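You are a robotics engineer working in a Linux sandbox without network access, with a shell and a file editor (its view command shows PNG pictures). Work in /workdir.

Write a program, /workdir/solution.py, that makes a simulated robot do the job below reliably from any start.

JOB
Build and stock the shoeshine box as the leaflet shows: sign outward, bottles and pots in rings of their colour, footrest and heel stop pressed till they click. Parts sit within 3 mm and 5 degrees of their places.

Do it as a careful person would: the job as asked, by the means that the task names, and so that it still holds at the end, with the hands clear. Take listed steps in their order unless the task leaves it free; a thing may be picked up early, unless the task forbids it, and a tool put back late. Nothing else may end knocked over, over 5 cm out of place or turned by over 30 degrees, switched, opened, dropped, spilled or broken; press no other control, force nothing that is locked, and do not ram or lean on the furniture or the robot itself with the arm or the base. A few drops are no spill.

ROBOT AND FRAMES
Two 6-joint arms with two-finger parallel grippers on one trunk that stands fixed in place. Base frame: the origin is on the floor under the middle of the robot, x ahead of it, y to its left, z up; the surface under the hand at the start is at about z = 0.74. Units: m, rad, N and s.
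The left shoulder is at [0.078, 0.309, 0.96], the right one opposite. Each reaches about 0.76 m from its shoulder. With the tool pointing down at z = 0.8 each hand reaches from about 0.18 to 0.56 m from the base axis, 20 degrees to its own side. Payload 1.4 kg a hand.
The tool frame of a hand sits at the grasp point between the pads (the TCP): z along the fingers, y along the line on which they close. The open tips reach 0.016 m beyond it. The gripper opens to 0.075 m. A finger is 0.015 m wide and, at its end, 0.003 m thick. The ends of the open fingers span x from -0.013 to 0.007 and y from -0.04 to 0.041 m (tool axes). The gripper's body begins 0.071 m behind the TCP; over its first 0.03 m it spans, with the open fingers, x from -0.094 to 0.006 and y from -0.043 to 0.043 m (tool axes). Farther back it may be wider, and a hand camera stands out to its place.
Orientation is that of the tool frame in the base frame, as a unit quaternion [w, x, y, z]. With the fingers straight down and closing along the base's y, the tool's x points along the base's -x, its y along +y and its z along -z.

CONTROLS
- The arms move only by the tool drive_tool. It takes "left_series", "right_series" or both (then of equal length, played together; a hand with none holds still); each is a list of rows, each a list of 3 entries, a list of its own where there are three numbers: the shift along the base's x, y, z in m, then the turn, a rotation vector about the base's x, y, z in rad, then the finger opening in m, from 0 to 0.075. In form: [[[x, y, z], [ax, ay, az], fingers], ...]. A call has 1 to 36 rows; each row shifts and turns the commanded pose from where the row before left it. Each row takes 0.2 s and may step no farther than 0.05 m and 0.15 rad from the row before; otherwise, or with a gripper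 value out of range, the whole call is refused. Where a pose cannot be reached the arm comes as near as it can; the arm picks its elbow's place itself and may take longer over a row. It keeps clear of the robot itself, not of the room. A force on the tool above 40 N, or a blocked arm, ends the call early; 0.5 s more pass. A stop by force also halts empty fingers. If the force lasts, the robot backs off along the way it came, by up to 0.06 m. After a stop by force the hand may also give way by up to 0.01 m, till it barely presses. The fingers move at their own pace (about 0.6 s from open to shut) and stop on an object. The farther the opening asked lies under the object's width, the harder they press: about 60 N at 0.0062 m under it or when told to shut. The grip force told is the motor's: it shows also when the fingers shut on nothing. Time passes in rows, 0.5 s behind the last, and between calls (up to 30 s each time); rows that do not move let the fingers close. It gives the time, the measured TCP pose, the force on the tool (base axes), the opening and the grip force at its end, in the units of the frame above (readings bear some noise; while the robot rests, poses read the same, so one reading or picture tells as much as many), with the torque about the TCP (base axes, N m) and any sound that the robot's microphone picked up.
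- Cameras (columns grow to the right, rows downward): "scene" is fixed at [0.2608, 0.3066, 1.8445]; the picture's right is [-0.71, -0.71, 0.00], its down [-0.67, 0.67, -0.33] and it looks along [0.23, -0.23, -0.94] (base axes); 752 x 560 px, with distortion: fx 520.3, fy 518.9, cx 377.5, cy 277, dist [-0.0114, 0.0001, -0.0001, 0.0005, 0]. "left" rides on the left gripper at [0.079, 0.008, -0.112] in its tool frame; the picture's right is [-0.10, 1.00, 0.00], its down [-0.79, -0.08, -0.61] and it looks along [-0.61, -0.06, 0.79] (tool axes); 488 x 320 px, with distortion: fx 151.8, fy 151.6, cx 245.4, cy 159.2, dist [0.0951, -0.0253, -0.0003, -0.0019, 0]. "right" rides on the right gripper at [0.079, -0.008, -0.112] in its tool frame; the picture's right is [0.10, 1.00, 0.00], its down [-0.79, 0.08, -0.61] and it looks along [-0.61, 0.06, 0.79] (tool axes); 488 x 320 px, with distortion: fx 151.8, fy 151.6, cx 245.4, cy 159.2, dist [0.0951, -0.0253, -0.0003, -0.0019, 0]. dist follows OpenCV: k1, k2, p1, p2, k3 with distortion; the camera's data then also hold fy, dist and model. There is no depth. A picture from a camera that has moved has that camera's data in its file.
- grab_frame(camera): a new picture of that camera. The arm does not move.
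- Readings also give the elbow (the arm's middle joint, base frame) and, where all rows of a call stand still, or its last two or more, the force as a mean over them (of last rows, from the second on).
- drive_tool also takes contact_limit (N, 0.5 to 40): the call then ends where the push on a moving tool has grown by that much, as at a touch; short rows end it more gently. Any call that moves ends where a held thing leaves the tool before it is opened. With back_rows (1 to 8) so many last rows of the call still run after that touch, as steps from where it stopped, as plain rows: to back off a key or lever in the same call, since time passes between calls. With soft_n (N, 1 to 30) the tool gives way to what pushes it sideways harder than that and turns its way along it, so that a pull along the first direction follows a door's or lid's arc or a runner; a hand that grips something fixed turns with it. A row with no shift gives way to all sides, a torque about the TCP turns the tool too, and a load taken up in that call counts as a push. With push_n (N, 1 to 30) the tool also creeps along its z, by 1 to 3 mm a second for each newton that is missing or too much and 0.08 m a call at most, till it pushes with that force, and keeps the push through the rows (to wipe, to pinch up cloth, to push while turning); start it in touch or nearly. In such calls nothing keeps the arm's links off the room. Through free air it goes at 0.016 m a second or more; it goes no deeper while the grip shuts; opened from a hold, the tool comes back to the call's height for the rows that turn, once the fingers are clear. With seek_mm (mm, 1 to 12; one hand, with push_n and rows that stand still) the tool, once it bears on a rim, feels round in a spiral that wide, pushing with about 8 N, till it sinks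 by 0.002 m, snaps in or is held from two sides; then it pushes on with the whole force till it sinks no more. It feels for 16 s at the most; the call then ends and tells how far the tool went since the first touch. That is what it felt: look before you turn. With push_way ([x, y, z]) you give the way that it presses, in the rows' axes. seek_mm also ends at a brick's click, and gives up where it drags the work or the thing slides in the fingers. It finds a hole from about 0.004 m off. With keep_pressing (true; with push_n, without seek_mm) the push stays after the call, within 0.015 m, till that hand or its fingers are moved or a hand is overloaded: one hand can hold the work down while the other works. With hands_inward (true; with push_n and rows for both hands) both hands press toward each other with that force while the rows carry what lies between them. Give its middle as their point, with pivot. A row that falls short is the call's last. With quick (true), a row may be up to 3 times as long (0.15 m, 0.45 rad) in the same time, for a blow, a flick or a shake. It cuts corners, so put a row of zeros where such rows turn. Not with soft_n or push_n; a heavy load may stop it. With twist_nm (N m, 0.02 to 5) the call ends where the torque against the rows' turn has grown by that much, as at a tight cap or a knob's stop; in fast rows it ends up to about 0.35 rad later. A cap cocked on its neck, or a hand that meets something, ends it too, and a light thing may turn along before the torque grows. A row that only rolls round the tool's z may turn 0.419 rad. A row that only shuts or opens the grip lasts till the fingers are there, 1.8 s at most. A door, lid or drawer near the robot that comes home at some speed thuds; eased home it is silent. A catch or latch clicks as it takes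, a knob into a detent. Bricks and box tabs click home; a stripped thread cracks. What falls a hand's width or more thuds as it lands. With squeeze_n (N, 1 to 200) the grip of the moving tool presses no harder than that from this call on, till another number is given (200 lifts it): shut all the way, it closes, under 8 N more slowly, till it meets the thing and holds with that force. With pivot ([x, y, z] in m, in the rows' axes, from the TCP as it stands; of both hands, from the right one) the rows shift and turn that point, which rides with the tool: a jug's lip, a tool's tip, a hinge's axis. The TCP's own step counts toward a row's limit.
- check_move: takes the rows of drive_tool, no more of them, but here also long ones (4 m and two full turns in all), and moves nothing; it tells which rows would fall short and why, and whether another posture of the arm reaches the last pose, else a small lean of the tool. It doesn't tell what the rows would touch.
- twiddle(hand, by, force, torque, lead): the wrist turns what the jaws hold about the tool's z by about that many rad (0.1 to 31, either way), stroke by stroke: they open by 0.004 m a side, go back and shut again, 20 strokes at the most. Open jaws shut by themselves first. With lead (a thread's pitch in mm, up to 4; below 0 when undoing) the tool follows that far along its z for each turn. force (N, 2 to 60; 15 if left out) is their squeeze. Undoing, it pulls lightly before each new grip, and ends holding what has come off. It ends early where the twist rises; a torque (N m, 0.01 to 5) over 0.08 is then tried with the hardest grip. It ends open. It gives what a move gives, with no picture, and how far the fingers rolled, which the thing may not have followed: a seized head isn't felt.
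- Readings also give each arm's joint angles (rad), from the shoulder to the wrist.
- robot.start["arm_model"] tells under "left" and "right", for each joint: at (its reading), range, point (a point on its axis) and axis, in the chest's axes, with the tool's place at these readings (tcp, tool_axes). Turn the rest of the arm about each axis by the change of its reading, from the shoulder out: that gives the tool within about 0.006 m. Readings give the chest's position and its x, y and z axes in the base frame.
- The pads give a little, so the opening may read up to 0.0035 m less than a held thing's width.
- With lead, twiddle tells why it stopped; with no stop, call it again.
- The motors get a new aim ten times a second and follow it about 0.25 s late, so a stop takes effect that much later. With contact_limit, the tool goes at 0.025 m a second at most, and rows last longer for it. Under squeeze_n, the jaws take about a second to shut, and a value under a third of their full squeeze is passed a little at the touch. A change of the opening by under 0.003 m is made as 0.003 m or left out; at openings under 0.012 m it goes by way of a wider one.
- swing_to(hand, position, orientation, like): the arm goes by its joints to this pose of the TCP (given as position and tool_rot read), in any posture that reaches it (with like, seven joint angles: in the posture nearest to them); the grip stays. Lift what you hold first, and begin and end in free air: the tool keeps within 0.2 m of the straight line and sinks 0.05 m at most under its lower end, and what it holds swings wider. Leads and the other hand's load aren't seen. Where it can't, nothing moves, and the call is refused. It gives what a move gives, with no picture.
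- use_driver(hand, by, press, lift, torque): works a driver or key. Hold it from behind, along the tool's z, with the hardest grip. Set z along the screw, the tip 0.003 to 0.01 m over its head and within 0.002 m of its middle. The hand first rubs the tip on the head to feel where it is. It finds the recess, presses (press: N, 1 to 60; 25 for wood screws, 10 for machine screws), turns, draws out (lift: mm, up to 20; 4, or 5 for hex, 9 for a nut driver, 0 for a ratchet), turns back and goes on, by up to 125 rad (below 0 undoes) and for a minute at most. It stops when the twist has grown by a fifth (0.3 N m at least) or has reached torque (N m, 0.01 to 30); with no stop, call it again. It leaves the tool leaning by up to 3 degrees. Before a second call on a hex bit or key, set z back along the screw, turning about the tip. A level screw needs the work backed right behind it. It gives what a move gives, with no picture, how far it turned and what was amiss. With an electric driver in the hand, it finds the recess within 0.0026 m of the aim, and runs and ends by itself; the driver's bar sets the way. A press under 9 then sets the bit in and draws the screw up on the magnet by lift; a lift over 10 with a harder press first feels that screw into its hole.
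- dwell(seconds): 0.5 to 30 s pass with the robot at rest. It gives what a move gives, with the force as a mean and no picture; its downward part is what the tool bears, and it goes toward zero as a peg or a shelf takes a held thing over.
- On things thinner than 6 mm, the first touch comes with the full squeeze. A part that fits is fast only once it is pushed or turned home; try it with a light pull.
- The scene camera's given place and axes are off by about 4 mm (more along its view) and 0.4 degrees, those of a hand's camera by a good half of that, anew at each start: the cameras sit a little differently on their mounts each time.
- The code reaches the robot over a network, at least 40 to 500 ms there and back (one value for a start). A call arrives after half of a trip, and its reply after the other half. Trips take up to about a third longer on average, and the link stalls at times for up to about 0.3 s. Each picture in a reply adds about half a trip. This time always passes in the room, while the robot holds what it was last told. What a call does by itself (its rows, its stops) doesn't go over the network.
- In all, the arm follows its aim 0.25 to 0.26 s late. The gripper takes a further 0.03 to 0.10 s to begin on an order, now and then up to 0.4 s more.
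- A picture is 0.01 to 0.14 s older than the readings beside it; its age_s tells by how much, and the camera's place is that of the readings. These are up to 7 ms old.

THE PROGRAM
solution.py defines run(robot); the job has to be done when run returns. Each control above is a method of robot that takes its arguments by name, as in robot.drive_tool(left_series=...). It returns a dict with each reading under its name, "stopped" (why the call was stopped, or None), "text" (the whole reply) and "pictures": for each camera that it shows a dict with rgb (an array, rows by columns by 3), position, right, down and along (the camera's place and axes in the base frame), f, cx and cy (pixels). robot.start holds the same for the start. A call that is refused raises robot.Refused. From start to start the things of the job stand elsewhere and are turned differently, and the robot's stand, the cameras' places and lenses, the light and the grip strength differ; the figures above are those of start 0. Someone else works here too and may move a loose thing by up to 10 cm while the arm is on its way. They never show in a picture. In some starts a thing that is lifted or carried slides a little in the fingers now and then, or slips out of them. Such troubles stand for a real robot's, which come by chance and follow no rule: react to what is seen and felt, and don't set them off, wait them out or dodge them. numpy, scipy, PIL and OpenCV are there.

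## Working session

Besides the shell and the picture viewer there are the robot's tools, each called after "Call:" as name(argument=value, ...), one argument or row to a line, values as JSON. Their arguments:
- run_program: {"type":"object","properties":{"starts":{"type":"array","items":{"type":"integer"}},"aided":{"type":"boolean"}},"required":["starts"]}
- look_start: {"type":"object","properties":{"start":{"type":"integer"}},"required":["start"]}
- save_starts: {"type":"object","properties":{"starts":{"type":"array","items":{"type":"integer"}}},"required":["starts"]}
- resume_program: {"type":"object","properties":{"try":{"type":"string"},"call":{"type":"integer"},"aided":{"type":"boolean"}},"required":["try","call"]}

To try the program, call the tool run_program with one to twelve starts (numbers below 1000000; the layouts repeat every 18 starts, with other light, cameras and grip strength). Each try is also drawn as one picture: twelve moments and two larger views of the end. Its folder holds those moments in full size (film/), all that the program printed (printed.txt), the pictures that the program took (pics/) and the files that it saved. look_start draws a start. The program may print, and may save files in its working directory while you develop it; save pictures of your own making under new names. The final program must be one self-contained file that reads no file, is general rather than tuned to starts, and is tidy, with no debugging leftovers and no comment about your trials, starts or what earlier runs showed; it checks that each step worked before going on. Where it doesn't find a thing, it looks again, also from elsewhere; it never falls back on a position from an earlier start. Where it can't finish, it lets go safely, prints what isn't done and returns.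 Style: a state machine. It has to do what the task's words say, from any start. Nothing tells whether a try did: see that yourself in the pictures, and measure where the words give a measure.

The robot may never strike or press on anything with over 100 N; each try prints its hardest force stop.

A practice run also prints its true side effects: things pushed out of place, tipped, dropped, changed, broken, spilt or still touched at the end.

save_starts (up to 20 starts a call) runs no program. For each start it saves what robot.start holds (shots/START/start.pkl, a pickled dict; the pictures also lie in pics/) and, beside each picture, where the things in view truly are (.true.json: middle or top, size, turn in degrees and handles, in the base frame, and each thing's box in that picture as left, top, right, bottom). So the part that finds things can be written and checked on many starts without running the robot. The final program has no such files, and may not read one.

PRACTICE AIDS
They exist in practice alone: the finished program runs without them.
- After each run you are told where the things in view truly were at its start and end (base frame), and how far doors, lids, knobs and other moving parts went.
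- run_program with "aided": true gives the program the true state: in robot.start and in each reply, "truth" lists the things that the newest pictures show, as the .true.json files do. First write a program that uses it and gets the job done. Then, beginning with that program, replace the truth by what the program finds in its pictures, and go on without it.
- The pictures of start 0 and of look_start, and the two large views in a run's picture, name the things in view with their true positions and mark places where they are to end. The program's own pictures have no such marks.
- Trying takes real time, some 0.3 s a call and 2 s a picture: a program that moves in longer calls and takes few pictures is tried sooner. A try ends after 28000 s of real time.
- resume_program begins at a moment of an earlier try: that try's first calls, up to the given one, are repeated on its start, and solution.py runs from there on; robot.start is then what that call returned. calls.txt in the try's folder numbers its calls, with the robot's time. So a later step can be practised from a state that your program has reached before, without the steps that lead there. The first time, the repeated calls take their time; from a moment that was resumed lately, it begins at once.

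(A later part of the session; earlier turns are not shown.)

```bash
cd /workdir && cat src/90_job*
```

```text
# ----------------------------------------------------------------------- state machine

State = enum.Enum("State", "SURVEY ORIENT CHOOSE FIND PREPARE PLAN APPROACH GRASP DRAG CARRY ALIGN "
                           "ENTER LOWER PRESS SET_ASIDE RELEASE CHECK RECOVER REVIEW FINISH END")
FRONT_LABEL = grid(np.linspace(-13, 13, 14), [-84], np.linspace(3, BASE_TOP - 3, 3)) * MM
SEAT_TOLERANCE = np.array([3 * MM, 5 * DEG])
AIM_HEIGHT, ENTERED, PANEL_LEAD, SWAY = 6 * MM, 3 * MM, 9 * MM, 2.6 * MM
CLICK_FORCES = (14, 22, 30, 35, 39)


class Job:
    """The state machine.  Each state is a method that returns the next state."""

    def __init__(self, robot):
        self.world = World(robot)
        self.pilot = Pilot(self.world)
        self.things = self.world.things
        self.frame = self.things["frame"]
        self.placed, self.clicked = {}, set()
        self.tries = collections.Counter()
        self.shunned = {}
        self.step = self.hop = self.thing = self.arm = self.watcher = None
        self.problem = ""

    def run(self):
        state = State.SURVEY
        while state is not State.END:
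            trace("==", state.name, self.thing and self.thing.name) #DEV
            try:
                state = getattr(self, state.name.lower())()
            except (Mishap, self.world.robot.Refused) as mishap:
                self.problem = str(mishap)
                trace("mishap", self.problem) #DEV
                state = State.RECOVER if self._may(60, "recover") else State.END
        undone = ", ".join(step.name for step in self._open_steps())
        print(f"Not done: {undone} ({self.problem})." if undone
              else "The box is built and stocked.")

    def _may(self, most, *what):
        """Counts a try, and tells whether it is within the limit."""
        self.tries[what] += 1
        return self.tries[what] <= most

    def _give_up(self, problem):
        self.problem = problem
        return State.FINISH

    def _open_steps(self):
        return [step for step in STEPS if step not in self.placed]

    def _due_steps(self):
        """The open steps of the leaflet's first unfinished picture."""
        steps = self._open_steps()
        return [step for step in steps if step.number == steps[0].number]

    def _parts_for(self, step):
        parts = [thing for thing in self.things.values()
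                 if thing.kind is self.things[step.name].kind and thing not in self.placed.values()]
        return [part for part in parts if part.known and self._has_entered(step, part)] or parts

    def _seat_of(self, step):
        """Where a part belongs, going by the part that guides it."""
        guide = next((each for each in self.placed if each.name == step.guide), None)
        frame = self.placed[guide].pose @ inverse(guide.seat) if guide else self.frame.pose
        return Spot(frame @ step.seat, step.depth * MM)

    def _misfit(self, step, part):
        """How far a part is off its seat, as a share of what is allowed."""
        twist = twist_between(part.pose, part.nearest(self._seat_of(step).pose))
        return (norm(twist.reshape(2, 3)) / SEAT_TOLERANCE).max()

    def _has_entered(self, step, part):
        seat, corners = self._seat_of(step), part.shape.corners
        offsets = apply(part.pose, corners) - apply(part.nearest(seat.pose), corners)
        return norm(offsets[:, :2]).max() < 15 * MM and offsets[:, 2].max() < seat.depth - 2 * MM

    def _target(self):
        return self._seat_of(self.step) if self.hop.final else self.hop.spot

    def _goal(self):
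        return self.thing.nearest(self._target().pose)

    def _tool_over(self, height):
        """The tool pose that holds the part this high over its goal."""
        return shifted(self._goal(), height * EZ) @ inverse(self.thing.local)

    def _height(self, points=None):
        """How far the highest of these points of the part still has to go down."""
        points = self.thing.shape.corners if points is None else points
        return (apply(self.thing.pose, points) - apply(self._goal(), points))[:, 2].max()

    def _all_in_sight(self):
        """Looks for lost things in the views at hand, and tells whether none stays lost."""
        return all([self.world.find_again(thing) for thing in self.world.known() if thing.lost])

    def _begin(self, hop):
        self.hop, self.thing, self.arm = hop, hop.thing, hop.arm
        shunned = self.shunned.setdefault(hop.thing, np.zeros((2, len(hop.thing.kind.grasps))))
        shunned[hop.choice] += 1
        trace("hop", hop.arm.side, hop.final, hop.cost, hop.thing.name, hop.tool[:3, 3] / MM, np.arctan2(-hop.tool[2, 0], -hop.tool[2, 2]) / DEG) #DEV
        return State.APPROACH

    def survey(self):
        """Looks over the table with both hands and finds everything on it."""
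        self.world.forget()
        self.pilot.park(self.world.arms[0])
        for arm in reversed(self.world.arms):
            list(self.pilot.look_around(arm, 6 * self.tries["survey",]))
        self.world.look()
        missing = self.world.find_all()
        trace("survey", missing, self.world.agreement()) #DEV
        if self._may(2, "survey") and (missing or self.world.agreement() < 0.9):
            return State.SURVEY
        return self._give_up("the frame was not found") if "frame" in missing else State.ORIENT

    def orient(self):
        """Looks for the FRONT label on the frame's near side."""
        frame, world = self.frame, self.world
        if frame.pose[:3, 1] @ (frame.middle - world.arms[0].stand.pose[:3, 3]) < 0:
            world.turn_round(frame)
        label, outward = apply(frame.pose, FRONT_LABEL).mean(axis=0), -frame.pose[:3, 1]
        self.pilot.watch(world.arms, frame, FRONT_LABEL,
                         lambda eyes: (eyes - label) @ outward / norm(eyes - label) ** 2.5)
        share, pixels = world.evidence(frame, FRONT_LABEL, -EY, "label")
        trace("label", share, pixels) #DEV
        if share < 0.1:
            world.turn_round(frame)
        cheat(self) #DEV
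        return State.CHOOSE

    def choose(self):
        """Goes on with the leaflet, once all that this takes is in sight."""
        if not self._open_steps():
            return State.REVIEW
        if not self._may(14, "choose", len(self.placed)):
            return State.FINISH
        found = all(part.known for step in self._due_steps() for part in self._parts_for(step))
        return State.PREPARE if found and self.frame.known and self._all_in_sight() else State.FIND

    def find(self):
        """Looks for what is missing, from one place after the other."""
        needed = [self.frame] + [part for step in self._due_steps()
                                 for part in self._parts_for(step)]
        wanted = [thing for thing in self.things.values()
                  if thing.lost or not thing.known and thing in needed]
        arms = sorted(self.world.arms, key=lambda arm: arm is not self.arm)
        views = itertools.chain(map(self.world.look, [*arms, None]), *[
            self.pilot.look_around(arm, 5 * self.tries["search",]) for arm in arms])
        for _ in views:
            wanted = [thing for thing in wanted if not self.world.find_again(thing)]
            if not wanted:
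                return State.CHOOSE
        self.problem = f"the {wanted[0].name} was not found"
        for thing in wanted:
            self.world.write_off(thing)
        in_vain = any(thing in needed for thing in wanted) and not self._may(2, "search")
        return State.FINISH if in_vain else State.CHOOSE

    def prepare(self):
        """Brings the frame within reach, and clears away parts that the box would hem in."""
        world, frame, steps = self.world, self.frame, self._open_steps()
        spot = better_place(world, frame, steps)
        hop = spot and plan_hop(world, frame, spot, self.shunned.get(frame, 0))
        if hop and hop.final and self._may(4, "drag"):
            return self._begin(dataclasses.replace(hop, final=False))
        for step in steps[len(self._due_steps()):]:
            part = self.things[step.name]
            coming = [(self.things[each.name].shape.solids, self._seat_of(each).pose)
                      for each in steps if each.number < step.number]
            if (part.known and norm(part.middle - frame.middle) < 0.25
                    and gets_hemmed_in(world, part, coming)):
                hop = plan_hop(world, part, self._seat_of(step), self.shunned.get(part, 0), coming)
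                if hop and self._may(3, "clear", part):
                    return self._begin(hop)
        return State.PLAN

    def plan(self):
        """Picks part, arm and grasp, and if need be a place to set the part down on the way."""
        for self.step in self._due_steps():
            hops = [plan_hop(self.world, part, self._seat_of(self.step), self.shunned.get(part, 0))
                    for part in self._parts_for(self.step)]
            if any(hops):
                return self._begin(min(filter(None, hops), key=lambda hop: hop.cost))
        self.problem = f"the {self.step.name} is out of reach"
        for part in self._parts_for(self.step):
            self.world.write_off(part)
        return State.CHOOSE if self._may(2, "reach", self.step) else State.FINISH

    def approach(self):
        """Brings the open hand over the part, looks again, and lowers it round the part."""
        arm, thing, planned = self.arm, self.thing, self.thing.pose
        rise = max(thing.top - self.hop.grip[2, 3], 0) + 40 * MM
        arm.opening = min(arm.opening, self.hop.opening)
        self.pilot.travel(arm, arm.raised(arm.solve(self.hop.grip)[None], [rise])[0])
        arm.set_fingers(self.hop.opening)
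        if not self.world.confirm(arm, thing) or not self._all_in_sight():
            return State.FIND
        if norm(twist_between(planned, thing.pose) * (1, 1, 1, 0.05, 0.05, 0.05)) > 10 * MM:
            return State.CHOOSE
        grip = arm.solve(self.hop.grip)
        way = arm.raised(np.tile(grip, (9, 1)), np.r_[np.linspace(rise - 5 * MM, 10 * MM, 8), 0])
        self.pilot.make_room(arm, way)
        arm.follow(np.vstack([way[0], paced(arm, way[:-1], SINKING_SPEED),
                              paced(arm, way[-2:], SINKING_SPEED / 2)]))
        return State.GRASP

    def grasp(self):
        """Closes the fingers on the part and makes sure that they hold it."""
        arm, thing = self.arm, self.thing
        for _ in range(3):
            self.world.look(arm)
            goal = self.hop.grip
            off = twist_between(arm.pose, goal)
            trace("grasp off", off[:3] / MM, off[3:] / DEG) #DEV
            if thing.lost or norm(off[:3]) > 12 * MM:
                raise Mishap(f"the {thing.name} is not between the fingers")
            if norm(off[:3]) < 2 * MM or not arm.adjust(goal, goal[:3, 3], tolerances(1.2, 1.5)):
                break
        arm.set_fingers(0)
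        trace("gap", arm.gap / MM, self.hop.width / MM) #DEV
        if not arm.holds(self.hop.width):
            arm.set_fingers(self.hop.opening)
            raise Mishap(f"the fingers missed the {thing.name}")
        self.world.take(arm, thing, self.hop.tool, self.hop.lean)
        arm.clicked, self.watcher = False, None
        return State.DRAG if thing is self.frame else State.CARRY

    def drag(self):
        """Slides the frame over the table, aiming farther by what the soft arm falls short."""
        beyond = np.zeros(6)
        for _ in range(4):
            self.pilot.glide(self.arm, nudged(self._tool_over(0), beyond), 0.025, free=False)
            self.world.look(self.arm)
            lack = twist_between(self.arm.pose, self._tool_over(0)) * (1, 1, 0, 0, 0, 1)
            trace("note drag", lack[:2] / MM, lack[5] / DEG) #DEV
            if norm(tolerances(4, 2) @ lack) < 1:
                break
            beyond = np.clip(beyond + 0.8 * lack, *np.outer((-1, 1), np.repeat((0.025, 0.1), 3)))
        return State.RELEASE

    def carry(self):
        """Carries the part to just over its target, unless it is in its seat already."""
        arm, thing, target = self.arm, self.thing, self._target()
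        first = self._may(1, "carry", self.hop)
        if first and self.hop.final and self._has_entered(self.step, thing):
            if not self.step.clicks:
                self.pilot.glide(arm, self._tool_over(6 * MM), 0.03, free=False)
                self._look_at_work()
            return State.LOWER
        cost, symmetry = holding(arm, target, Relief(self.world, thing))
        trace("carry cost", cost) #DEV
        if cost == np.inf or self.tries["carry", self.hop] > 4:
            return State.SET_ASIDE
        tool = shifted(target.pose, (target.depth + HOVER) * EZ) @ symmetry @ inverse(thing.local)
        self.watcher, thing.hints = None, [target.pose]
        self.pilot.travel(arm, np.clip(arm.solve(tool), JOINT_LOW, JOINT_HIGH))
        self._look_at_work()
        return State.ALIGN if self.hop.final else State.LOWER

    def _second_look(self, arms, points):
        """Has a hand look at points of the part from another side than the last view did."""
        target = apply(self.thing.pose, points).mean(axis=0)
        ray = unit(target - self.world.views[-1].pose[:3, 3])
        return self.pilot.watch(arms, self.thing, points, lambda eyes: norm(
            np.cross(unit(target - eyes), ray)) / (norm(target - eyes) + self.thing.shape.radius))

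    def _look_at_work(self):
        if not self.arm.holds(self.hop.width):
            raise Mishap(f"the {self.thing.name} has left the fingers")
        for arm in filter(None, (self.watcher, self.arm)):
            self.world.look(arm)

    def _steer(self, aim, foot, weights, free):
        """Corrects the hand by sight till a point of the part is where the aim puts it."""
        arm = self.arm
        for _ in range(5 if free else 2):
            point = self.thing.pose @ pose(foot)
            off = twist_between(point, aim() @ inverse(arm.pose) @ point)
            trace("align" if free else "straighten", off[:3] / MM, off[3:] / DEG, norm(weights @ off), report(self)) #DEV
            if norm(off[:3]) > 30 * MM:
                raise Mishap(f"the {self.thing.name} is far off its way")
            if norm(weights @ off) < 1.7 or not arm.adjust(aim(), point[:3, 3], weights, free):
                break
            self._look_at_work()

    def _feet(self):
        """The points of the part that go in one after the other.  A panel goes in end by end."""
        if "panel" not in self.thing.name:
            return [np.zeros(3)]
        eye = (inverse(self.thing.pose) @ self.arm.camera.pose)[:3, 3]
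        near = np.sign(eye[0]) * self.thing.shape.corners[:, 0].max() * EX
        return [near, -near]

    def _over_rim(self, foot):
        """The tool pose from which a nod sets a foot on the rim, each try a little elsewhere."""
        count, lean = self.tries["landing", self.hop], 0.0
        shift = 0.8 * MM * np.sqrt(count) * rot(2.4 * count * EZ)[1]
        shift[2] = self._target().depth - MM
        if foot.any():
            shift[0], lean = -3 * MM * np.sign(foot[0]), PANEL_LEAD / (2 * foot[0])
        landing = self._goal() @ pose(foot + shift) @ turned(EY, lean) @ pose(-foot)
        return self.arm.lifted(landing @ inverse(self.thing.local), AIM_HEIGHT,
                               apply(self.thing.local, foot)[0])

    def _weights(self, shifts, sweep):
        """Tolerances along the part's axes, and for how far a turn may sweep its far end."""
        length = np.ptp(self.thing.shape.corners[:, 0]) / MM
        yaw = 20 if self.thing.kind.folds == ROUND else min(sweep / length / DEG, sweep)
        return tolerances(shifts, (0.9, 0.8, yaw)) @ both(self.thing.pose[:3, :3].T)

    def align(self):
        """Lines the part up with its seat, just over the rim."""
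        arm, thing, foot = self.arm, self.thing, self._feet()[0]
        if self.frame.lost:
            self.problem = "the box has moved"
            return State.SET_ASIDE
        if not self.watcher and (thing.kind.folds < ROUND or self.tries["landing", self.hop]):
            helper, corners = self.pilot.other(arm), thing.shape.corners
            if self._second_look([helper], corners[corners[:, 2] < thing.shape.middle[2]]):
                self.watcher = helper
        weights = (self._weights((0.8, 0.6, 2), 2) if foot.any()
                   else self._weights((0.55, 0.55, 2.5), 1.2))
        self._steer(lambda: self._over_rim(foot), foot,
                    weights @ arm.after_nod(apply(thing.pose, foot)[0]), free=True)
        return State.ENTER

    def _sunk(self, points=None):
        """How far all these points of the part have passed the rim."""
        return self._target().depth - self._height(points)

    def _feel_in(self, foot):
        """Feels an end of a panel into its slot.  The second end follows as the panel levels."""
        arm, thing, point = self.arm, self.thing, apply(self.thing.local, foot)[0]
        if self._sunk(-foot) > ENTERED:
            back = -1.5 * MM * unit(foot)
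            goal = self._goal() @ pose(back + (self._target().depth - 9 * MM) * EZ)
            early = thing.pose @ pose((inverse(thing.pose) @ goal)[0, 3] * EX)
            way = [place @ inverse(thing.local) for place in (early, goal)]
        else:
            way = [arm.lifted(arm.pose, self._sunk(foot) + rise, point) for rise in (MM, -7 * MM)]
        swayed = thing.pose @ pose(-foot) @ turned(EZ, SWAY / (2 * foot[0])) @ pose(foot)
        arm.feel_way(*way, arm.step(swayed @ inverse(thing.local), apply(thing.pose, foot)[0],
                                    self._weights((1, 0.4, 0.7), 8)))
        self.world.jolt(arm)
        self._look_at_work()
        trace("entered", self._sunk(foot) / MM, self._sunk(-foot) / MM, report(self)) #DEV
        return self._sunk(foot) > ENTERED

    def enter(self):
        """Lets the part down a little way into its seat, or else lifts it off again."""
        feet = self._feet()
        if len(feet) == 1:
            self.arm.nod(self._sunk() - 9 * MM, self.thing.local[:3, 3])
            self._look_at_work()
            trace("entered", self._sunk() / MM, report(self)) #DEV
        else:
            for foot in feet:
                if not (self._feel_in(foot) or self._feel_in(foot)):
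                    break
        if self._sunk() > min(ENTERED, self._target().depth / 2):
            return State.LOWER
        if not self._may(12, "landing", self.hop):
            self.problem = f"the {self.thing.name} would not go in"
            return State.SET_ASIDE
        rise = AIM_HEIGHT + 1.4 * max(0, *map(self._sunk, feet))
        self.pilot.glide(self.arm, shifted(self.arm.pose, rise * EZ), 0.03, free=False)
        self.world.jolt(self.arm)
        self._look_at_work()
        return State.ALIGN

    def lower(self):
        """Slides the part down by a stage, having set it straight."""
        arm, origin, point = self.arm, np.zeros(3), self.thing.local[:3, 3]
        height = self._height(origin)
        last = height < 7 * MM
        play = 3 if not self.hop.final else 0.7 if last else 1.5
        self._steer(lambda: arm.lifted(self._tool_over(height * (not last)), height * last, point),
                    origin, self._weights((play, play, 3), 3), free=False)
        if last:
            arm.nod(-max(self._height(), 0) - 2.5 * MM, point)
        else:
            self.pilot.glide(arm, self._tool_over(max(height - 40 * MM, 3 * MM)), 0.04, free=False)
        self._look_at_work()
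        trace("seated", self._height() / MM, report(self)) #DEV
        if not last and height - self._height(origin) > 2.5 * MM:
            return State.LOWER
        if self.hop.final and self.step.clicks:
            return State.PRESS
        if self._height() < 2.5 * MM:
            return State.RELEASE
        if not self._may(2, "jam", self.hop, self.tries["carry", self.hop]):
            self.problem = f"the {self.thing.name} jams"
            near = self._height(origin) < (6 if self.hop.final else 15) * MM
            return State.RELEASE if near else State.CARRY
        arm.press(6, self.thing.middle)
        self.world.jolt(arm)
        self._look_at_work()
        trace("note jam", self._height() / MM) #DEV
        return State.LOWER

    def press(self):
        """Presses harder and harder till the part clicks."""
        arm, point = self.arm, self.thing.middle
        for force in CLICK_FORCES:
            if not arm.clicked and force < arm.strength(point):
                arm.press(force, point)
                trace("press", force, arm.clicked, self._height() / MM) #DEV
        return State.RELEASE

    def set_aside(self):
        """Picks a free place for a part that cannot go on as it is held."""
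        relief = Relief(self.world, self.thing)
        options = [(holding(self.arm, spot, relief)[0], spot)
                   for spot in free_spots(self.world, self.thing.kind, relief)]
        cost, spot = min(options, key=lambda option: option[0], default=(np.inf, None))
        if cost == np.inf or not self._may(8, "set aside", self.thing):
            return self._give_up(f"there is no place to set the {self.thing.name} down")
        self.hop = dataclasses.replace(self.hop, spot=spot, final=False)
        return State.CARRY

    def release(self):
        """Lets go and draws the hand straight up."""
        arm, thing, goal = self.arm, self.thing, self._goal()
        if self.hop.final and arm.clicked:
            self.clicked.add(self.step)
        arm.set_fingers(widest_opening(arm, Relief(self.world, thing)), rows=3)
        self.world.leave(arm, self.frame if self.hop.final else self.world.ground)
        if not self.hop.final:
            self.world.pin(thing, goal, tolerances((100, 100, 0.1), (0.05, 0.05, 100)))
        rise = max(thing.top - arm.pose[2, 3], 0) + 35 * MM
        way = arm.raised(np.tile(arm.posture, (8, 1)), np.linspace(0, rise, 8))
        arm.follow(paced(arm, way, SINKING_SPEED))
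        self.world.confirm(arm, thing)
        return State.CHECK if self.hop.final else State.CHOOSE

    def check(self):
        """Sees whether the part sits where it belongs."""
        step, thing = self.step, self.thing
        limit = 0.8 + 0.15 * self.tries["refit", step]
        fit = self.world.views[-1].fits[thing]
        if not (fit and fit.sure) or self._misfit(step, thing) > limit:
            self._second_look(self.world.arms, thing.shape.skin)
        off = twist_between(thing.pose, self._goal()) #DEV
        trace("check", off[:3] / MM, off[3:] / DEG, report(self)) #DEV
        misfit = np.inf if thing.lost else self._misfit(step, thing)
        if misfit > 1.1 or misfit > limit and plan_hop(self.world, thing, self._seat_of(step)):
            self.tries["refit", step] += 1
            self.problem = f"the {thing.name} does not sit right"
        elif step.clicks and step not in self.clicked:
            self.problem = f"the {thing.name} has not clicked"
        else:
            self.world.pin(thing, self._goal(), tolerances((1, 1, 0.4), 1))
            self.placed[step] = thing
        return State.CHOOSE

    def recover(self):
        """Takes stock after something unforeseen."""
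        arm = self.arm
        self.world.wait(1.5)
        if arm and arm.held:
            if arm.clicked or arm.opening > 0 or arm.held is self.frame:
                return State.RELEASE
            arm.set_fingers(0)
            if arm.holds(self.hop.width):
                return State.CARRY
            self.world.lose(arm)
        return State.CHOOSE if self.frame.known else State.SURVEY

    def review(self):
        """Looks the finished box over with both hands, and reopens what has come out of place."""
        if not self._may(2, "review"):
            return State.FINISH
        middle = self.frame.middle
        for arm in self.world.arms:
            self.pilot.park(self.pilot.other(arm))
            self.pilot.watch([arm], self.things["deck"], self.things["deck"].shape.skin,
                             lambda eyes: (eyes - middle)[:, 2] / (0.2 + norm(eyes - middle)) ** 2)
        trace("note review", [self._misfit(*pair) for pair in self.placed.items()]) #DEV
        self.placed = {step: part for step, part in self.placed.items()
                       if step.clicks or self._misfit(step, part) < 1.2}
        self.problem = "it has come out of place"
        return State.CHOOSE if self._open_steps() else State.FINISH

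    def finish(self):
        """Lets down what is still held, and takes both hands clear."""
        for arm in self.world.arms:
            if arm.held:
                self.pilot.let_down(arm)
                self.world.leave(arm, self.world.ground)
        for arm in sorted(self.world.arms, key=lambda arm: -arm.pose[2, 3]):
            self.pilot.park(arm)
        return State.END


def run(robot):
    Job(robot).run()
```

```bash
cd /workdir && cat src/50_arm*
```

```text
# -------------------------------------------------------------------------------- arms

# The joints are swing, shoulder, elbow, wrist pitch, wrist tilt and roll.  With all at zero
# the upper arm stands upright, the forearm points ahead and the fingers point down.
JOINT_AXES = np.array([EZ, EY, EY, EY, EX, EZ])
LINK_ENDS = np.array([(20, 0, 0), (0, 0, 264), (245, 0, 60), (0, 0, -74), (0, 0, 0),
                      (-44, 0, -166.4)]) * MM
JOINT_LOW = np.array([-2.0, -1.4, -1.13, -3.0, -1.25, -1.99])
JOINT_HIGH = np.array([2.0, 1.9, 1.35, -0.10, 1.25, 1.99])
STIFFNESS = np.array([80.0, 80.0, 80.0, 10.0, 10.0, 10.0])
FRICTION_LEAD = np.array([6.5, 15.0, 18.0, 22.0, 15.0, 15.0]) * 1e-3
SHOULDER = np.eye(6)[1]
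# For each joint: zero error, sag, gear error, and a rest that varies with posture.
USUAL_ERRORS = np.outer([0, 1, 0, 0], [0, -1, 0, -4, -6, 0]) * DEG
ERROR_SPREADS = np.array([[2.0] * 6, [0, 1, 1.5, 3, 3, 0], [0.2] * 6, [0.12] * 6]) * DEG
USUAL_LEAN, STAND_DOUBT = turned(EY, -0.8 * DEG), spread((8, 2.5, 2.5), (0.2, 0.4, 0))
FINGERS_DOWN = pose(turn=np.diag([-1.0, 1.0, -1.0]))
FULL_OPENING = 0.075
ROW_TIME = 0.2


class Mishap(Exception):
    """Something did not go as planned."""


def cuboid(xs, ys, zs):
    return Solid(grid(xs, ys, zs) * MM)


def drum(radius, start, end):
    start, end = np.array(start, float), np.array(end, float)
    ring = compass(12) @ np.linalg.svd([end - start])[2][::-1] * radius
    return Solid(np.r_[start + ring, end + ring] * MM)


def finger_solids(sign):
    """Slabs between cross sections, each given as (z, least x, thickness)."""
    sections = [(16, -6, 3), (0, -16, 4.5), (-20, -34, 10), (-40, -57, 18), (-56, -95, 25),
                (-68, -97, 26)]
    corners = [np.array([(x, 0, z), (x, sign * thick, z), (-6, sign * thick, z),
                         (6, sign * 0.8 * thick, z), (6, 0, z)]) for z, x, thick in sections]
    return [Solid(np.r_[a, b] * MM) for a, b in zip(corners, corners[1:])]


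def hand_pose(place, yaw=0.0, pitch=0.0):
    """Fingers down, then pitched away from the hand's camera and swung about the vertical."""
    return pose(place) @ turned(EZ, yaw) @ turned(EY, -pitch) @ FINGERS_DOWN


class Chain:
    """The kinematics of one arm on its stand."""

    def __init__(self, stand):
        self.stand = stand

    def frames(self, angles):
        """The frames of the six links and of the tool, for any array of postures."""
        angles = np.asarray(angles)
        frames = np.tile(np.eye(4), (*angles.shape[:-1], 7, 1, 1))
        turns = rot((angles[..., None] * JOINT_AXES).reshape(-1, 3)).reshape(*angles.shape, 3, 3)
        turn, place = self.stand.local[:3, :3], self.stand.local[:3, 3]
        for joint, end in enumerate(LINK_ENDS):
            turn = turn @ turns[..., joint, :, :]
            frames[..., joint, :3, :3], frames[..., joint, :3, 3] = turn, place
            place = place + turn @ end
        frames[..., 6, :3, :3], frames[..., 6, :3, 3] = turn @ FINGERS_DOWN[:3, :3], place
        return frames

    def tool(self, angles):
        return self.frames(angles)[..., 6, :, :]

    def rates(self, angles, point):
        """How each joint shifts a point that rides on the tool, and how it turns the tool."""
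        frames = self.frames(angles)[..., :6, :, :]
        axes = (frames[..., :3, :3] @ JOINT_AXES[..., None])[..., 0]
        levers = np.asarray(point)[..., None, :] - frames[..., :3, 3]
        return np.swapaxes(np.concatenate([np.cross(axes, levers), axes], -1), -1, -2)

    def solve(self, poses):
        """The postures for tool poses.  Out of reach, the elbow comes out past its limit."""
        poses = inverse(self.stand.local) @ poses
        turn = poses[..., :3, :3] @ FINGERS_DOWN[:3, :3]
        wrist = poses[..., :3, 3] - turn @ LINK_ENDS[5]
        swing = np.arctan2(wrist[..., 1], wrist[..., 0])
        cos, sin = np.cos(swing)[..., None], np.sin(swing)[..., None]
        ahead = cos * turn[..., 0, :] + sin * turn[..., 1, :]
        aside = cos * turn[..., 1, :] - sin * turn[..., 0, :]
        pitch = np.arctan2(ahead[..., 2], turn[..., 2, 2])
        out = norm(wrist[..., :2]) - LINK_ENDS[0, 0] - LINK_ENDS[3, 2] * np.sin(pitch)
        up = wrist[..., 2] - LINK_ENDS[3, 2] * np.cos(pitch)
        upper, fore = norm(LINK_ENDS[1:3])
        bend = np.arccos(np.clip((out ** 2 + up ** 2 - upper ** 2 - fore ** 2)
                                 / (2 * upper * fore), -1, 1))
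        shoulder = np.arctan2(out, up) - np.arctan2(fore * np.sin(bend),
                                                    upper + fore * np.cos(bend))
        elbow = bend - np.arctan2(LINK_ENDS[2, 0], LINK_ENDS[2, 2])
        return np.stack([swing, shoulder, elbow, pitch - shoulder - elbow,
                         -np.arcsin(np.clip(aside[..., 2], -1, 1)),
                         np.arctan2(aside[..., 0], aside[..., 1])], -1)

    def raised(self, angles, heights):
        """The postures with the tool higher up, pitched as little as reach demands."""
        tools = shifted(self.tool(angles), np.outer(heights, EZ))
        sideways = np.c_[-np.sin(angles[:, 0]), np.cos(angles[:, 0]), np.zeros(len(angles))]
        pitches = np.arange(-40, 71) * DEG
        tools = np.repeat(tools[:, None], len(pitches), axis=1)
        turns = rot((-pitches[:, None] * sideways[:, None]).reshape(-1, 3))
        tools[..., :3, :3] = turns.reshape(len(angles), -1, 3, 3) @ tools[..., :3, :3]
        options = self.solve(tools)
        lacking = np.maximum(0, np.minimum(0.03, self.leeway(angles))[:, None] - 1e-6
                             - self.leeway(options))
        best = options[np.arange(len(angles)), np.argmin(30 * lacking + abs(pitches), axis=1)]
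        return np.clip(best, JOINT_LOW, JOINT_HIGH)

    @staticmethod
    def leeway(angles):
        return np.minimum(angles - JOINT_LOW, JOINT_HIGH - angles).min(axis=-1)


class Limb(Chain):
    """The bulk of one arm."""

    def __init__(self, stand, sign):
        super().__init__(stand)
        self.sign = sign
        self.link_solids = {
            1: [cuboid((-42, 42), (-50, 50), (-45, 305))],
            2: [drum(42, (-30, 0, 20), (275, 0, 65))],
            3: [drum(31, (35, 0, -74), (97, 0, -74)), cuboid((-30, 75), (-32, 32), (-45, 25))]}
        self.palm = [cuboid((-93, 6), (-51, 51), (-78, -67)),
                     cuboid((-93, 0), (-40, 40), (-106, -78)),
                     drum(32, (-44, 0, -100), (-44, 0, -197))]
        self.camera_mount = [drum(5, (-15, 0, -128), (79, sign * 8, -128)),
                             drum(18, (83, sign * 8 - 15, -127), (83, sign * 8 + 15, -127))]
        self.fingers = {side: finger_solids(side) for side in (-1, 1)}
        skins = {side: skin(solids, 8 * MM) for side, solids in self.fingers.items()}
        skins[0] = skin(self.palm + self.camera_mount, 10 * MM)
        self.hand_skin = np.vstack(list(skins.values()))
        self.hand_sides = np.repeat(list(skins), [len(points) for points in skins.values()])
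        self.link_skins = {link: skin(self.link_solids[link], 25 * MM) for link in (2, 3)}

    def points(self, angles, gap):
        """Points that cover the hand and the forearm, for each posture."""
        frames = self.frames(angles).astype(np.float32)
        hand = self.hand_skin + np.outer(self.hand_sides * gap / 2, EY)
        return np.concatenate([apply(frames[..., link, :, :], points.astype(np.float32))
                               for link, points in {6: hand, **self.link_skins}.items()], -2)

    def self_clearance(self, angles):
        """How far the hand's camera stays from the middle lines of its own arm."""
        frames = self.frames(angles)
        camera = apply(frames[..., 6, :, :], self.camera_mount[1].middle[None])
        starts, links = frames[..., 1:3, :3, 3], np.diff(frames[..., 1:4, :3, 3], axis=-2)
        share = np.clip(dot(camera - starts, links) / dot(links, links), 0, 1)
        return norm(camera - starts - links * share[..., None]).min(axis=-1)


class Arm(Limb):
    """Drives one arm and learns how it differs from its readings and its commands."""

    def __init__(self, robot, side, ground):
        sign = 1 if side == "left" else -1
        foot = pose(np.round(robot.start["chest position"], 3) + (0.06, sign * 0.3, 0))
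        super().__init__(Node(ground, foot @ USUAL_LEAN, STAND_DOUBT), sign)
        self.as_read = Chain(Node(ground, foot, spread(0, 0)))
        self.robot, self.side, self.belief = robot, side, ground.belief
        self.errors = USUAL_ERRORS.copy()
        self.slot = self.belief.enrol(self, np.diag(ERROR_SPREADS.ravel() ** 2))
        # For each joint: middle and half width of the commands under which friction holds it.
        self.band = np.c_[np.zeros(6), FRICTION_LEAD]
        self.band_doubt = np.eye(2) * (0.25 * FRICTION_LEAD[:, None, None]) ** 2
        self.held = None
        self.clicked = False
        self.reply = robot.start
        self.opening = self.gap
        self.command = self._read_tool()
        self.angles = self.as_read.solve(self.command)
        self.pose = self.command
        self.camera = Node(self, camera_pose(robot.start["pictures"][side]), spread(2.5, 0.25))

    @property
    def gap(self):
        return float(np.clip(self.reply[self.side + "_finger_gap"], 0, FULL_OPENING))

    @property
    def posture(self):
        return self.angles + self._offsets(self.angles + self.errors[0])

    def _read_tool(self):
        w, x, y, z = self.reply[self.side + "_tool_rot"]
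        return pose(self.reply[self.side + "_position"],
                    Rotation.from_quat([x, y, z, w]).as_matrix())

    def _levers(self, angles):
        """The gripper's lever arm about each joint."""
        middle = apply(self.tool(angles), np.array([(-0.04, 0, -0.11)]))[..., 0, :]
        return self.rates(angles, middle)[..., 2, :]

    def _features(self, angles):
        return np.stack(np.broadcast_arrays(1.0, self._levers(angles), angles, 1.0), -2)

    def _offsets(self, angles):
        return (self._features(angles) * self.errors).sum(axis=-2)

    def correct(self, step):
        self.errors += step.reshape(self.errors.shape)
        self.pose = self.tool(self.posture)

    def jacobian(self, point):
        rates = self.rates(self.posture, point)
        own = np.hstack([rates * feature for feature in self._features(self.posture)])
        return self.stand.jacobian(point) + self.belief.rows(self, own)

    def _read_angles(self):
        """The posture that agrees best with the readings of tool, elbow and joints."""
        chain = self.as_read
        angles = chain.solve(self._read_tool())
        elbow, tip = chain.frames(angles)[[2, 6], :3, 3]
        motors = np.delete(self.reply[self.side + "_joint angles"], 2)
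        motors = (motors - np.pi / 2 * np.array([0, 0, 1, 1, 1, 0])) * (
            -self.sign, 1, 1, 1, self.sign, self.sign)
        slopes = np.r_[chain.rates(angles, tip),
                       chain.rates(angles, elbow)[:3] * (1, 1, 0, 0, 0, 0), np.eye(6)]
        misses = np.r_[np.zeros(6), self.reply[self.side + "_elbow"] - elbow, motors - angles]
        weights = np.repeat([8, 1, 4, 1, 1], 3)
        return angles + np.linalg.lstsq(slopes * weights[:, None], misses * weights)[0]

    def note(self, reply):
        """Takes in new readings."""
        self.reply = reply
        angles = self._read_angles()
        keep = np.ones_like(self.errors)
        keep[-1] = np.exp(-norm(angles - self.angles) / 0.6 - 0.03)
        self.angles = angles
        self.belief.loosen(self, np.diag(((1 - keep ** 2) * ERROR_SPREADS ** 2).ravel()),
                           keep.ravel())
        self.correct(self.errors * (keep - 1))

    def bodies(self, with_camera=True):
        frames = self.frames(self.posture)
        return ([(solids, frames[link]) for link, solids in self.link_solids.items()]
                + [(self.palm + self.camera_mount * with_camera, self.pose)]
                + [(solids, self.pose @ pose(side * self.gap / 2 * EY))
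                   for side, solids in self.fingers.items()])

    def _lead(self, angles, force, point=None):
        """How far the command has to lie ahead of the joints to exert this upward force."""
        point = self.tool(angles)[..., :3, 3] if point is None else point
        return self.rates(angles, point)[..., 2, :] * force / STIFFNESS

    def _neutral(self, angles):
        """The command under which the joints rest where they are."""
        weight = self.held.kind.weight if self.held else 0.0
        return angles + self.band[:, 0] + self._lead(angles, weight + SHOULDER)

    def _send(self, commands, openings=None, **options):
        """Plays postures as rows, at least one row for each."""
        rows = []
        openings = np.broadcast_to(self.opening if openings is None else openings, len(commands))
        for goal, opening in zip(self.as_read.tool(commands), openings):
            twist = twist_between(self.command, goal)
            count = int(max(norm(twist[:3]) / 0.049, norm(twist[3:]) / 0.148)) + 1
            rows += [[*(twist / count).reshape(2, 3).tolist(), float(opening)]] * count
            self.command, self.opening = goal, opening
        for first in range(0, len(rows), 36):
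            series = {self.side + "_series": rows[first:first + 36]}
            self.note(self.robot.drive_tool(**series, **options))
            self.clicked |= any(word in str(self.reply.get("heard")) for word in ("click", "snap"))
            if self.reply["stopped"]:
                self.command = self._read_tool()
                raise Mishap(self.reply["stopped"])
            if "out of reach" in self.reply["text"]:
                self._reset_command()
                raise Mishap(f"the {self.side} arm fell short")

    def _reset_command(self):
        """Makes the commanded pose known again, by sending the arm to where it is."""
        self.command = self._read_tool()
        position, orientation, like = (list(self.reply[f"{self.side}_{name}"])
                                       for name in ("position", "tool_rot", "joint angles"))
        self.note(self.robot.swing_to(hand=self.side, position=position, orientation=orientation,
                                      like=like))

    def _jitter(self):
        """The covariance of where the joints stop, around where they were sent."""
        inverse_rates = np.linalg.pinv(self.rates(self.angles, self.pose[:3, 3]), 1e-3)
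        return (inverse_rates @ spread(0.45, 0.08) @ inverse_rates.T
                + np.diag(0.12 * FRICTION_LEAD) ** 2)

    def _learn_band(self, lag, ways, travel):
        self.band_doubt += np.diag([1.5e-3, 0.7e-3]) ** 2 * min(1, norm(travel) + 0.25)
        jitter = np.diag(self._jitter())
        lag = lag + 0.7 * np.sqrt(jitter) * ways * (ways * travel < 0.3 * ways * (travel + lag))
        slopes = np.c_[abs(ways), ways]
        cross = dot(self.band_doubt, slopes[:, None])
        gain = cross / (dot(cross, slopes) + jitter)[:, None]
        self.band_doubt -= gain[:, :, None] * cross[:, None]
        self.band += gain * np.clip(lag, -0.015, 0.015)[:, None]
        self.band[:, 1] = np.clip(self.band[:, 1], 0.4 * FRICTION_LEAD, 2 * FRICTION_LEAD)

    def _drive(self, path, free):
        """Goes through these readings, leading each joint by what its friction takes."""
        start = self.angles
        steps = np.diff(path, axis=0, prepend=[start])
        ways = np.sign(steps) * (abs(steps) > 1e-4)
        leads = ways * (self.band[:, 1] + 0.033 * SHOULDER * abs(self._levers(path)))
        rest = self._neutral(path[-1])
        self._send(np.vstack([self._neutral(start) + 0.7 * leads[0], self._neutral(path) + leads,
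                              *[rest + leads[-1]] * 3, rest]))
        if free:
            self._learn_band(path[-1] - self.angles, ways[-1], self.angles - start)

    def follow(self, postures, free=True):
        self._drive(postures - self._offsets(postures), free)

    def step(self, goal, point, weights):
        """A small step toward a true pose, with only those joints that are worth it."""
        rates = weights @ self.rates(self.posture, point)
        error, jitter = rates @ (self.solve(goal) - self.posture), self._jitter()
        options = []
        for used in itertools.product((0, 1), repeat=6):
            part = rates * used
            step = np.linalg.lstsq(part, error)[0]
            cost = norm(error - part @ step) ** 2 + 0.5 * np.trace(part @ jitter @ part.T)
            options.append((cost + 0.15 * sum(used), step))
        return min(options, key=lambda option: option[0])[1]

    def adjust(self, goal, point, weights, free=True):
        step = self.step(goal, point, weights)
        path = np.linspace(self.angles, self.angles + step, int(abs(step).max() / 0.012) + 2)
        if step.any():
            self._drive(path[1:], free)
        return step.any()

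    def _shoulder_turn(self, angles, rise, point):
        return SHOULDER * rise / self.rates(angles, apply(self.tool(angles), point)[0])[2, 1]

    def lifted(self, tool, rise, point):
        """The tool pose from which a nod brings the tool down to the given one."""
        angles = self.solve(tool)
        return self.tool(angles + self._shoulder_turn(angles, rise, point))

    def after_nod(self, point):
        """Turns an error of pose into what is left of it after a nod to the right height."""
        nod = self.rates(self.posture, point)[:, 1]
        result = np.eye(6)
        result[:, 2] = -nod / nod[2]
        return result

    def nod(self, rise, point):
        """Raises or lowers a point on the tool by the shoulder alone, which keeps its aim best."""
        goal = self.angles + self._shoulder_turn(self.posture, rise, point)
        self._drive(np.linspace(self.angles, goal, int(abs(rise) / (5 * MM)) + 2)[1:], False)

    def feel_way(self, early, goal, sway):
        """Goes slowly past one pose to another, swaying ever wider so as to find an opening."""
        share = np.linspace(0, 1, 31)[1:, None]
        early, goal = self.solve(np.array([early, goal]))
        self._drive(self.angles + np.sqrt(share) * (early - self.posture) + share * (goal - early)
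                    + (1 + share) * np.sin(5 * np.pi * share) * sway, False)

    def strength(self, point):
        """The hardest press through a point that does not wind the wrist up too far."""
        return 0.4 / abs(self._lead(self.posture, 1.0, point)).max()

    def press(self, force, point):
        """Presses down through a point for a moment."""
        forces = np.r_[np.arange(4, force, 4), [force] * 3, np.arange(force, 0, -6), 0]
        self._send(self._neutral(self.angles)
                   + np.outer(-forces, self._lead(self.posture, 1.0, point)))

    def line(self, goal, speed):
        """The postures along a straight way to a true tool pose, one for each row."""
        twist = twist_between(self.pose, goal)
        count = int(max(norm(twist[:3]), 0.15 * norm(twist[3:])) / (0.2 * speed)) + 1
        return self.solve(np.array([nudged(self.pose, twist * (i + 1) / count)
                                    for i in range(count)]))

    def set_fingers(self, opening, rows=1, **options):
        openings = np.linspace(self.gap, opening, rows + 1)[1:]
        self._send([self._neutral(self.angles)] * rows, openings, **options)

    def holds(self, width):
        return abs(self.gap - width) < min(5 * MM, 0.7 * width)
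```

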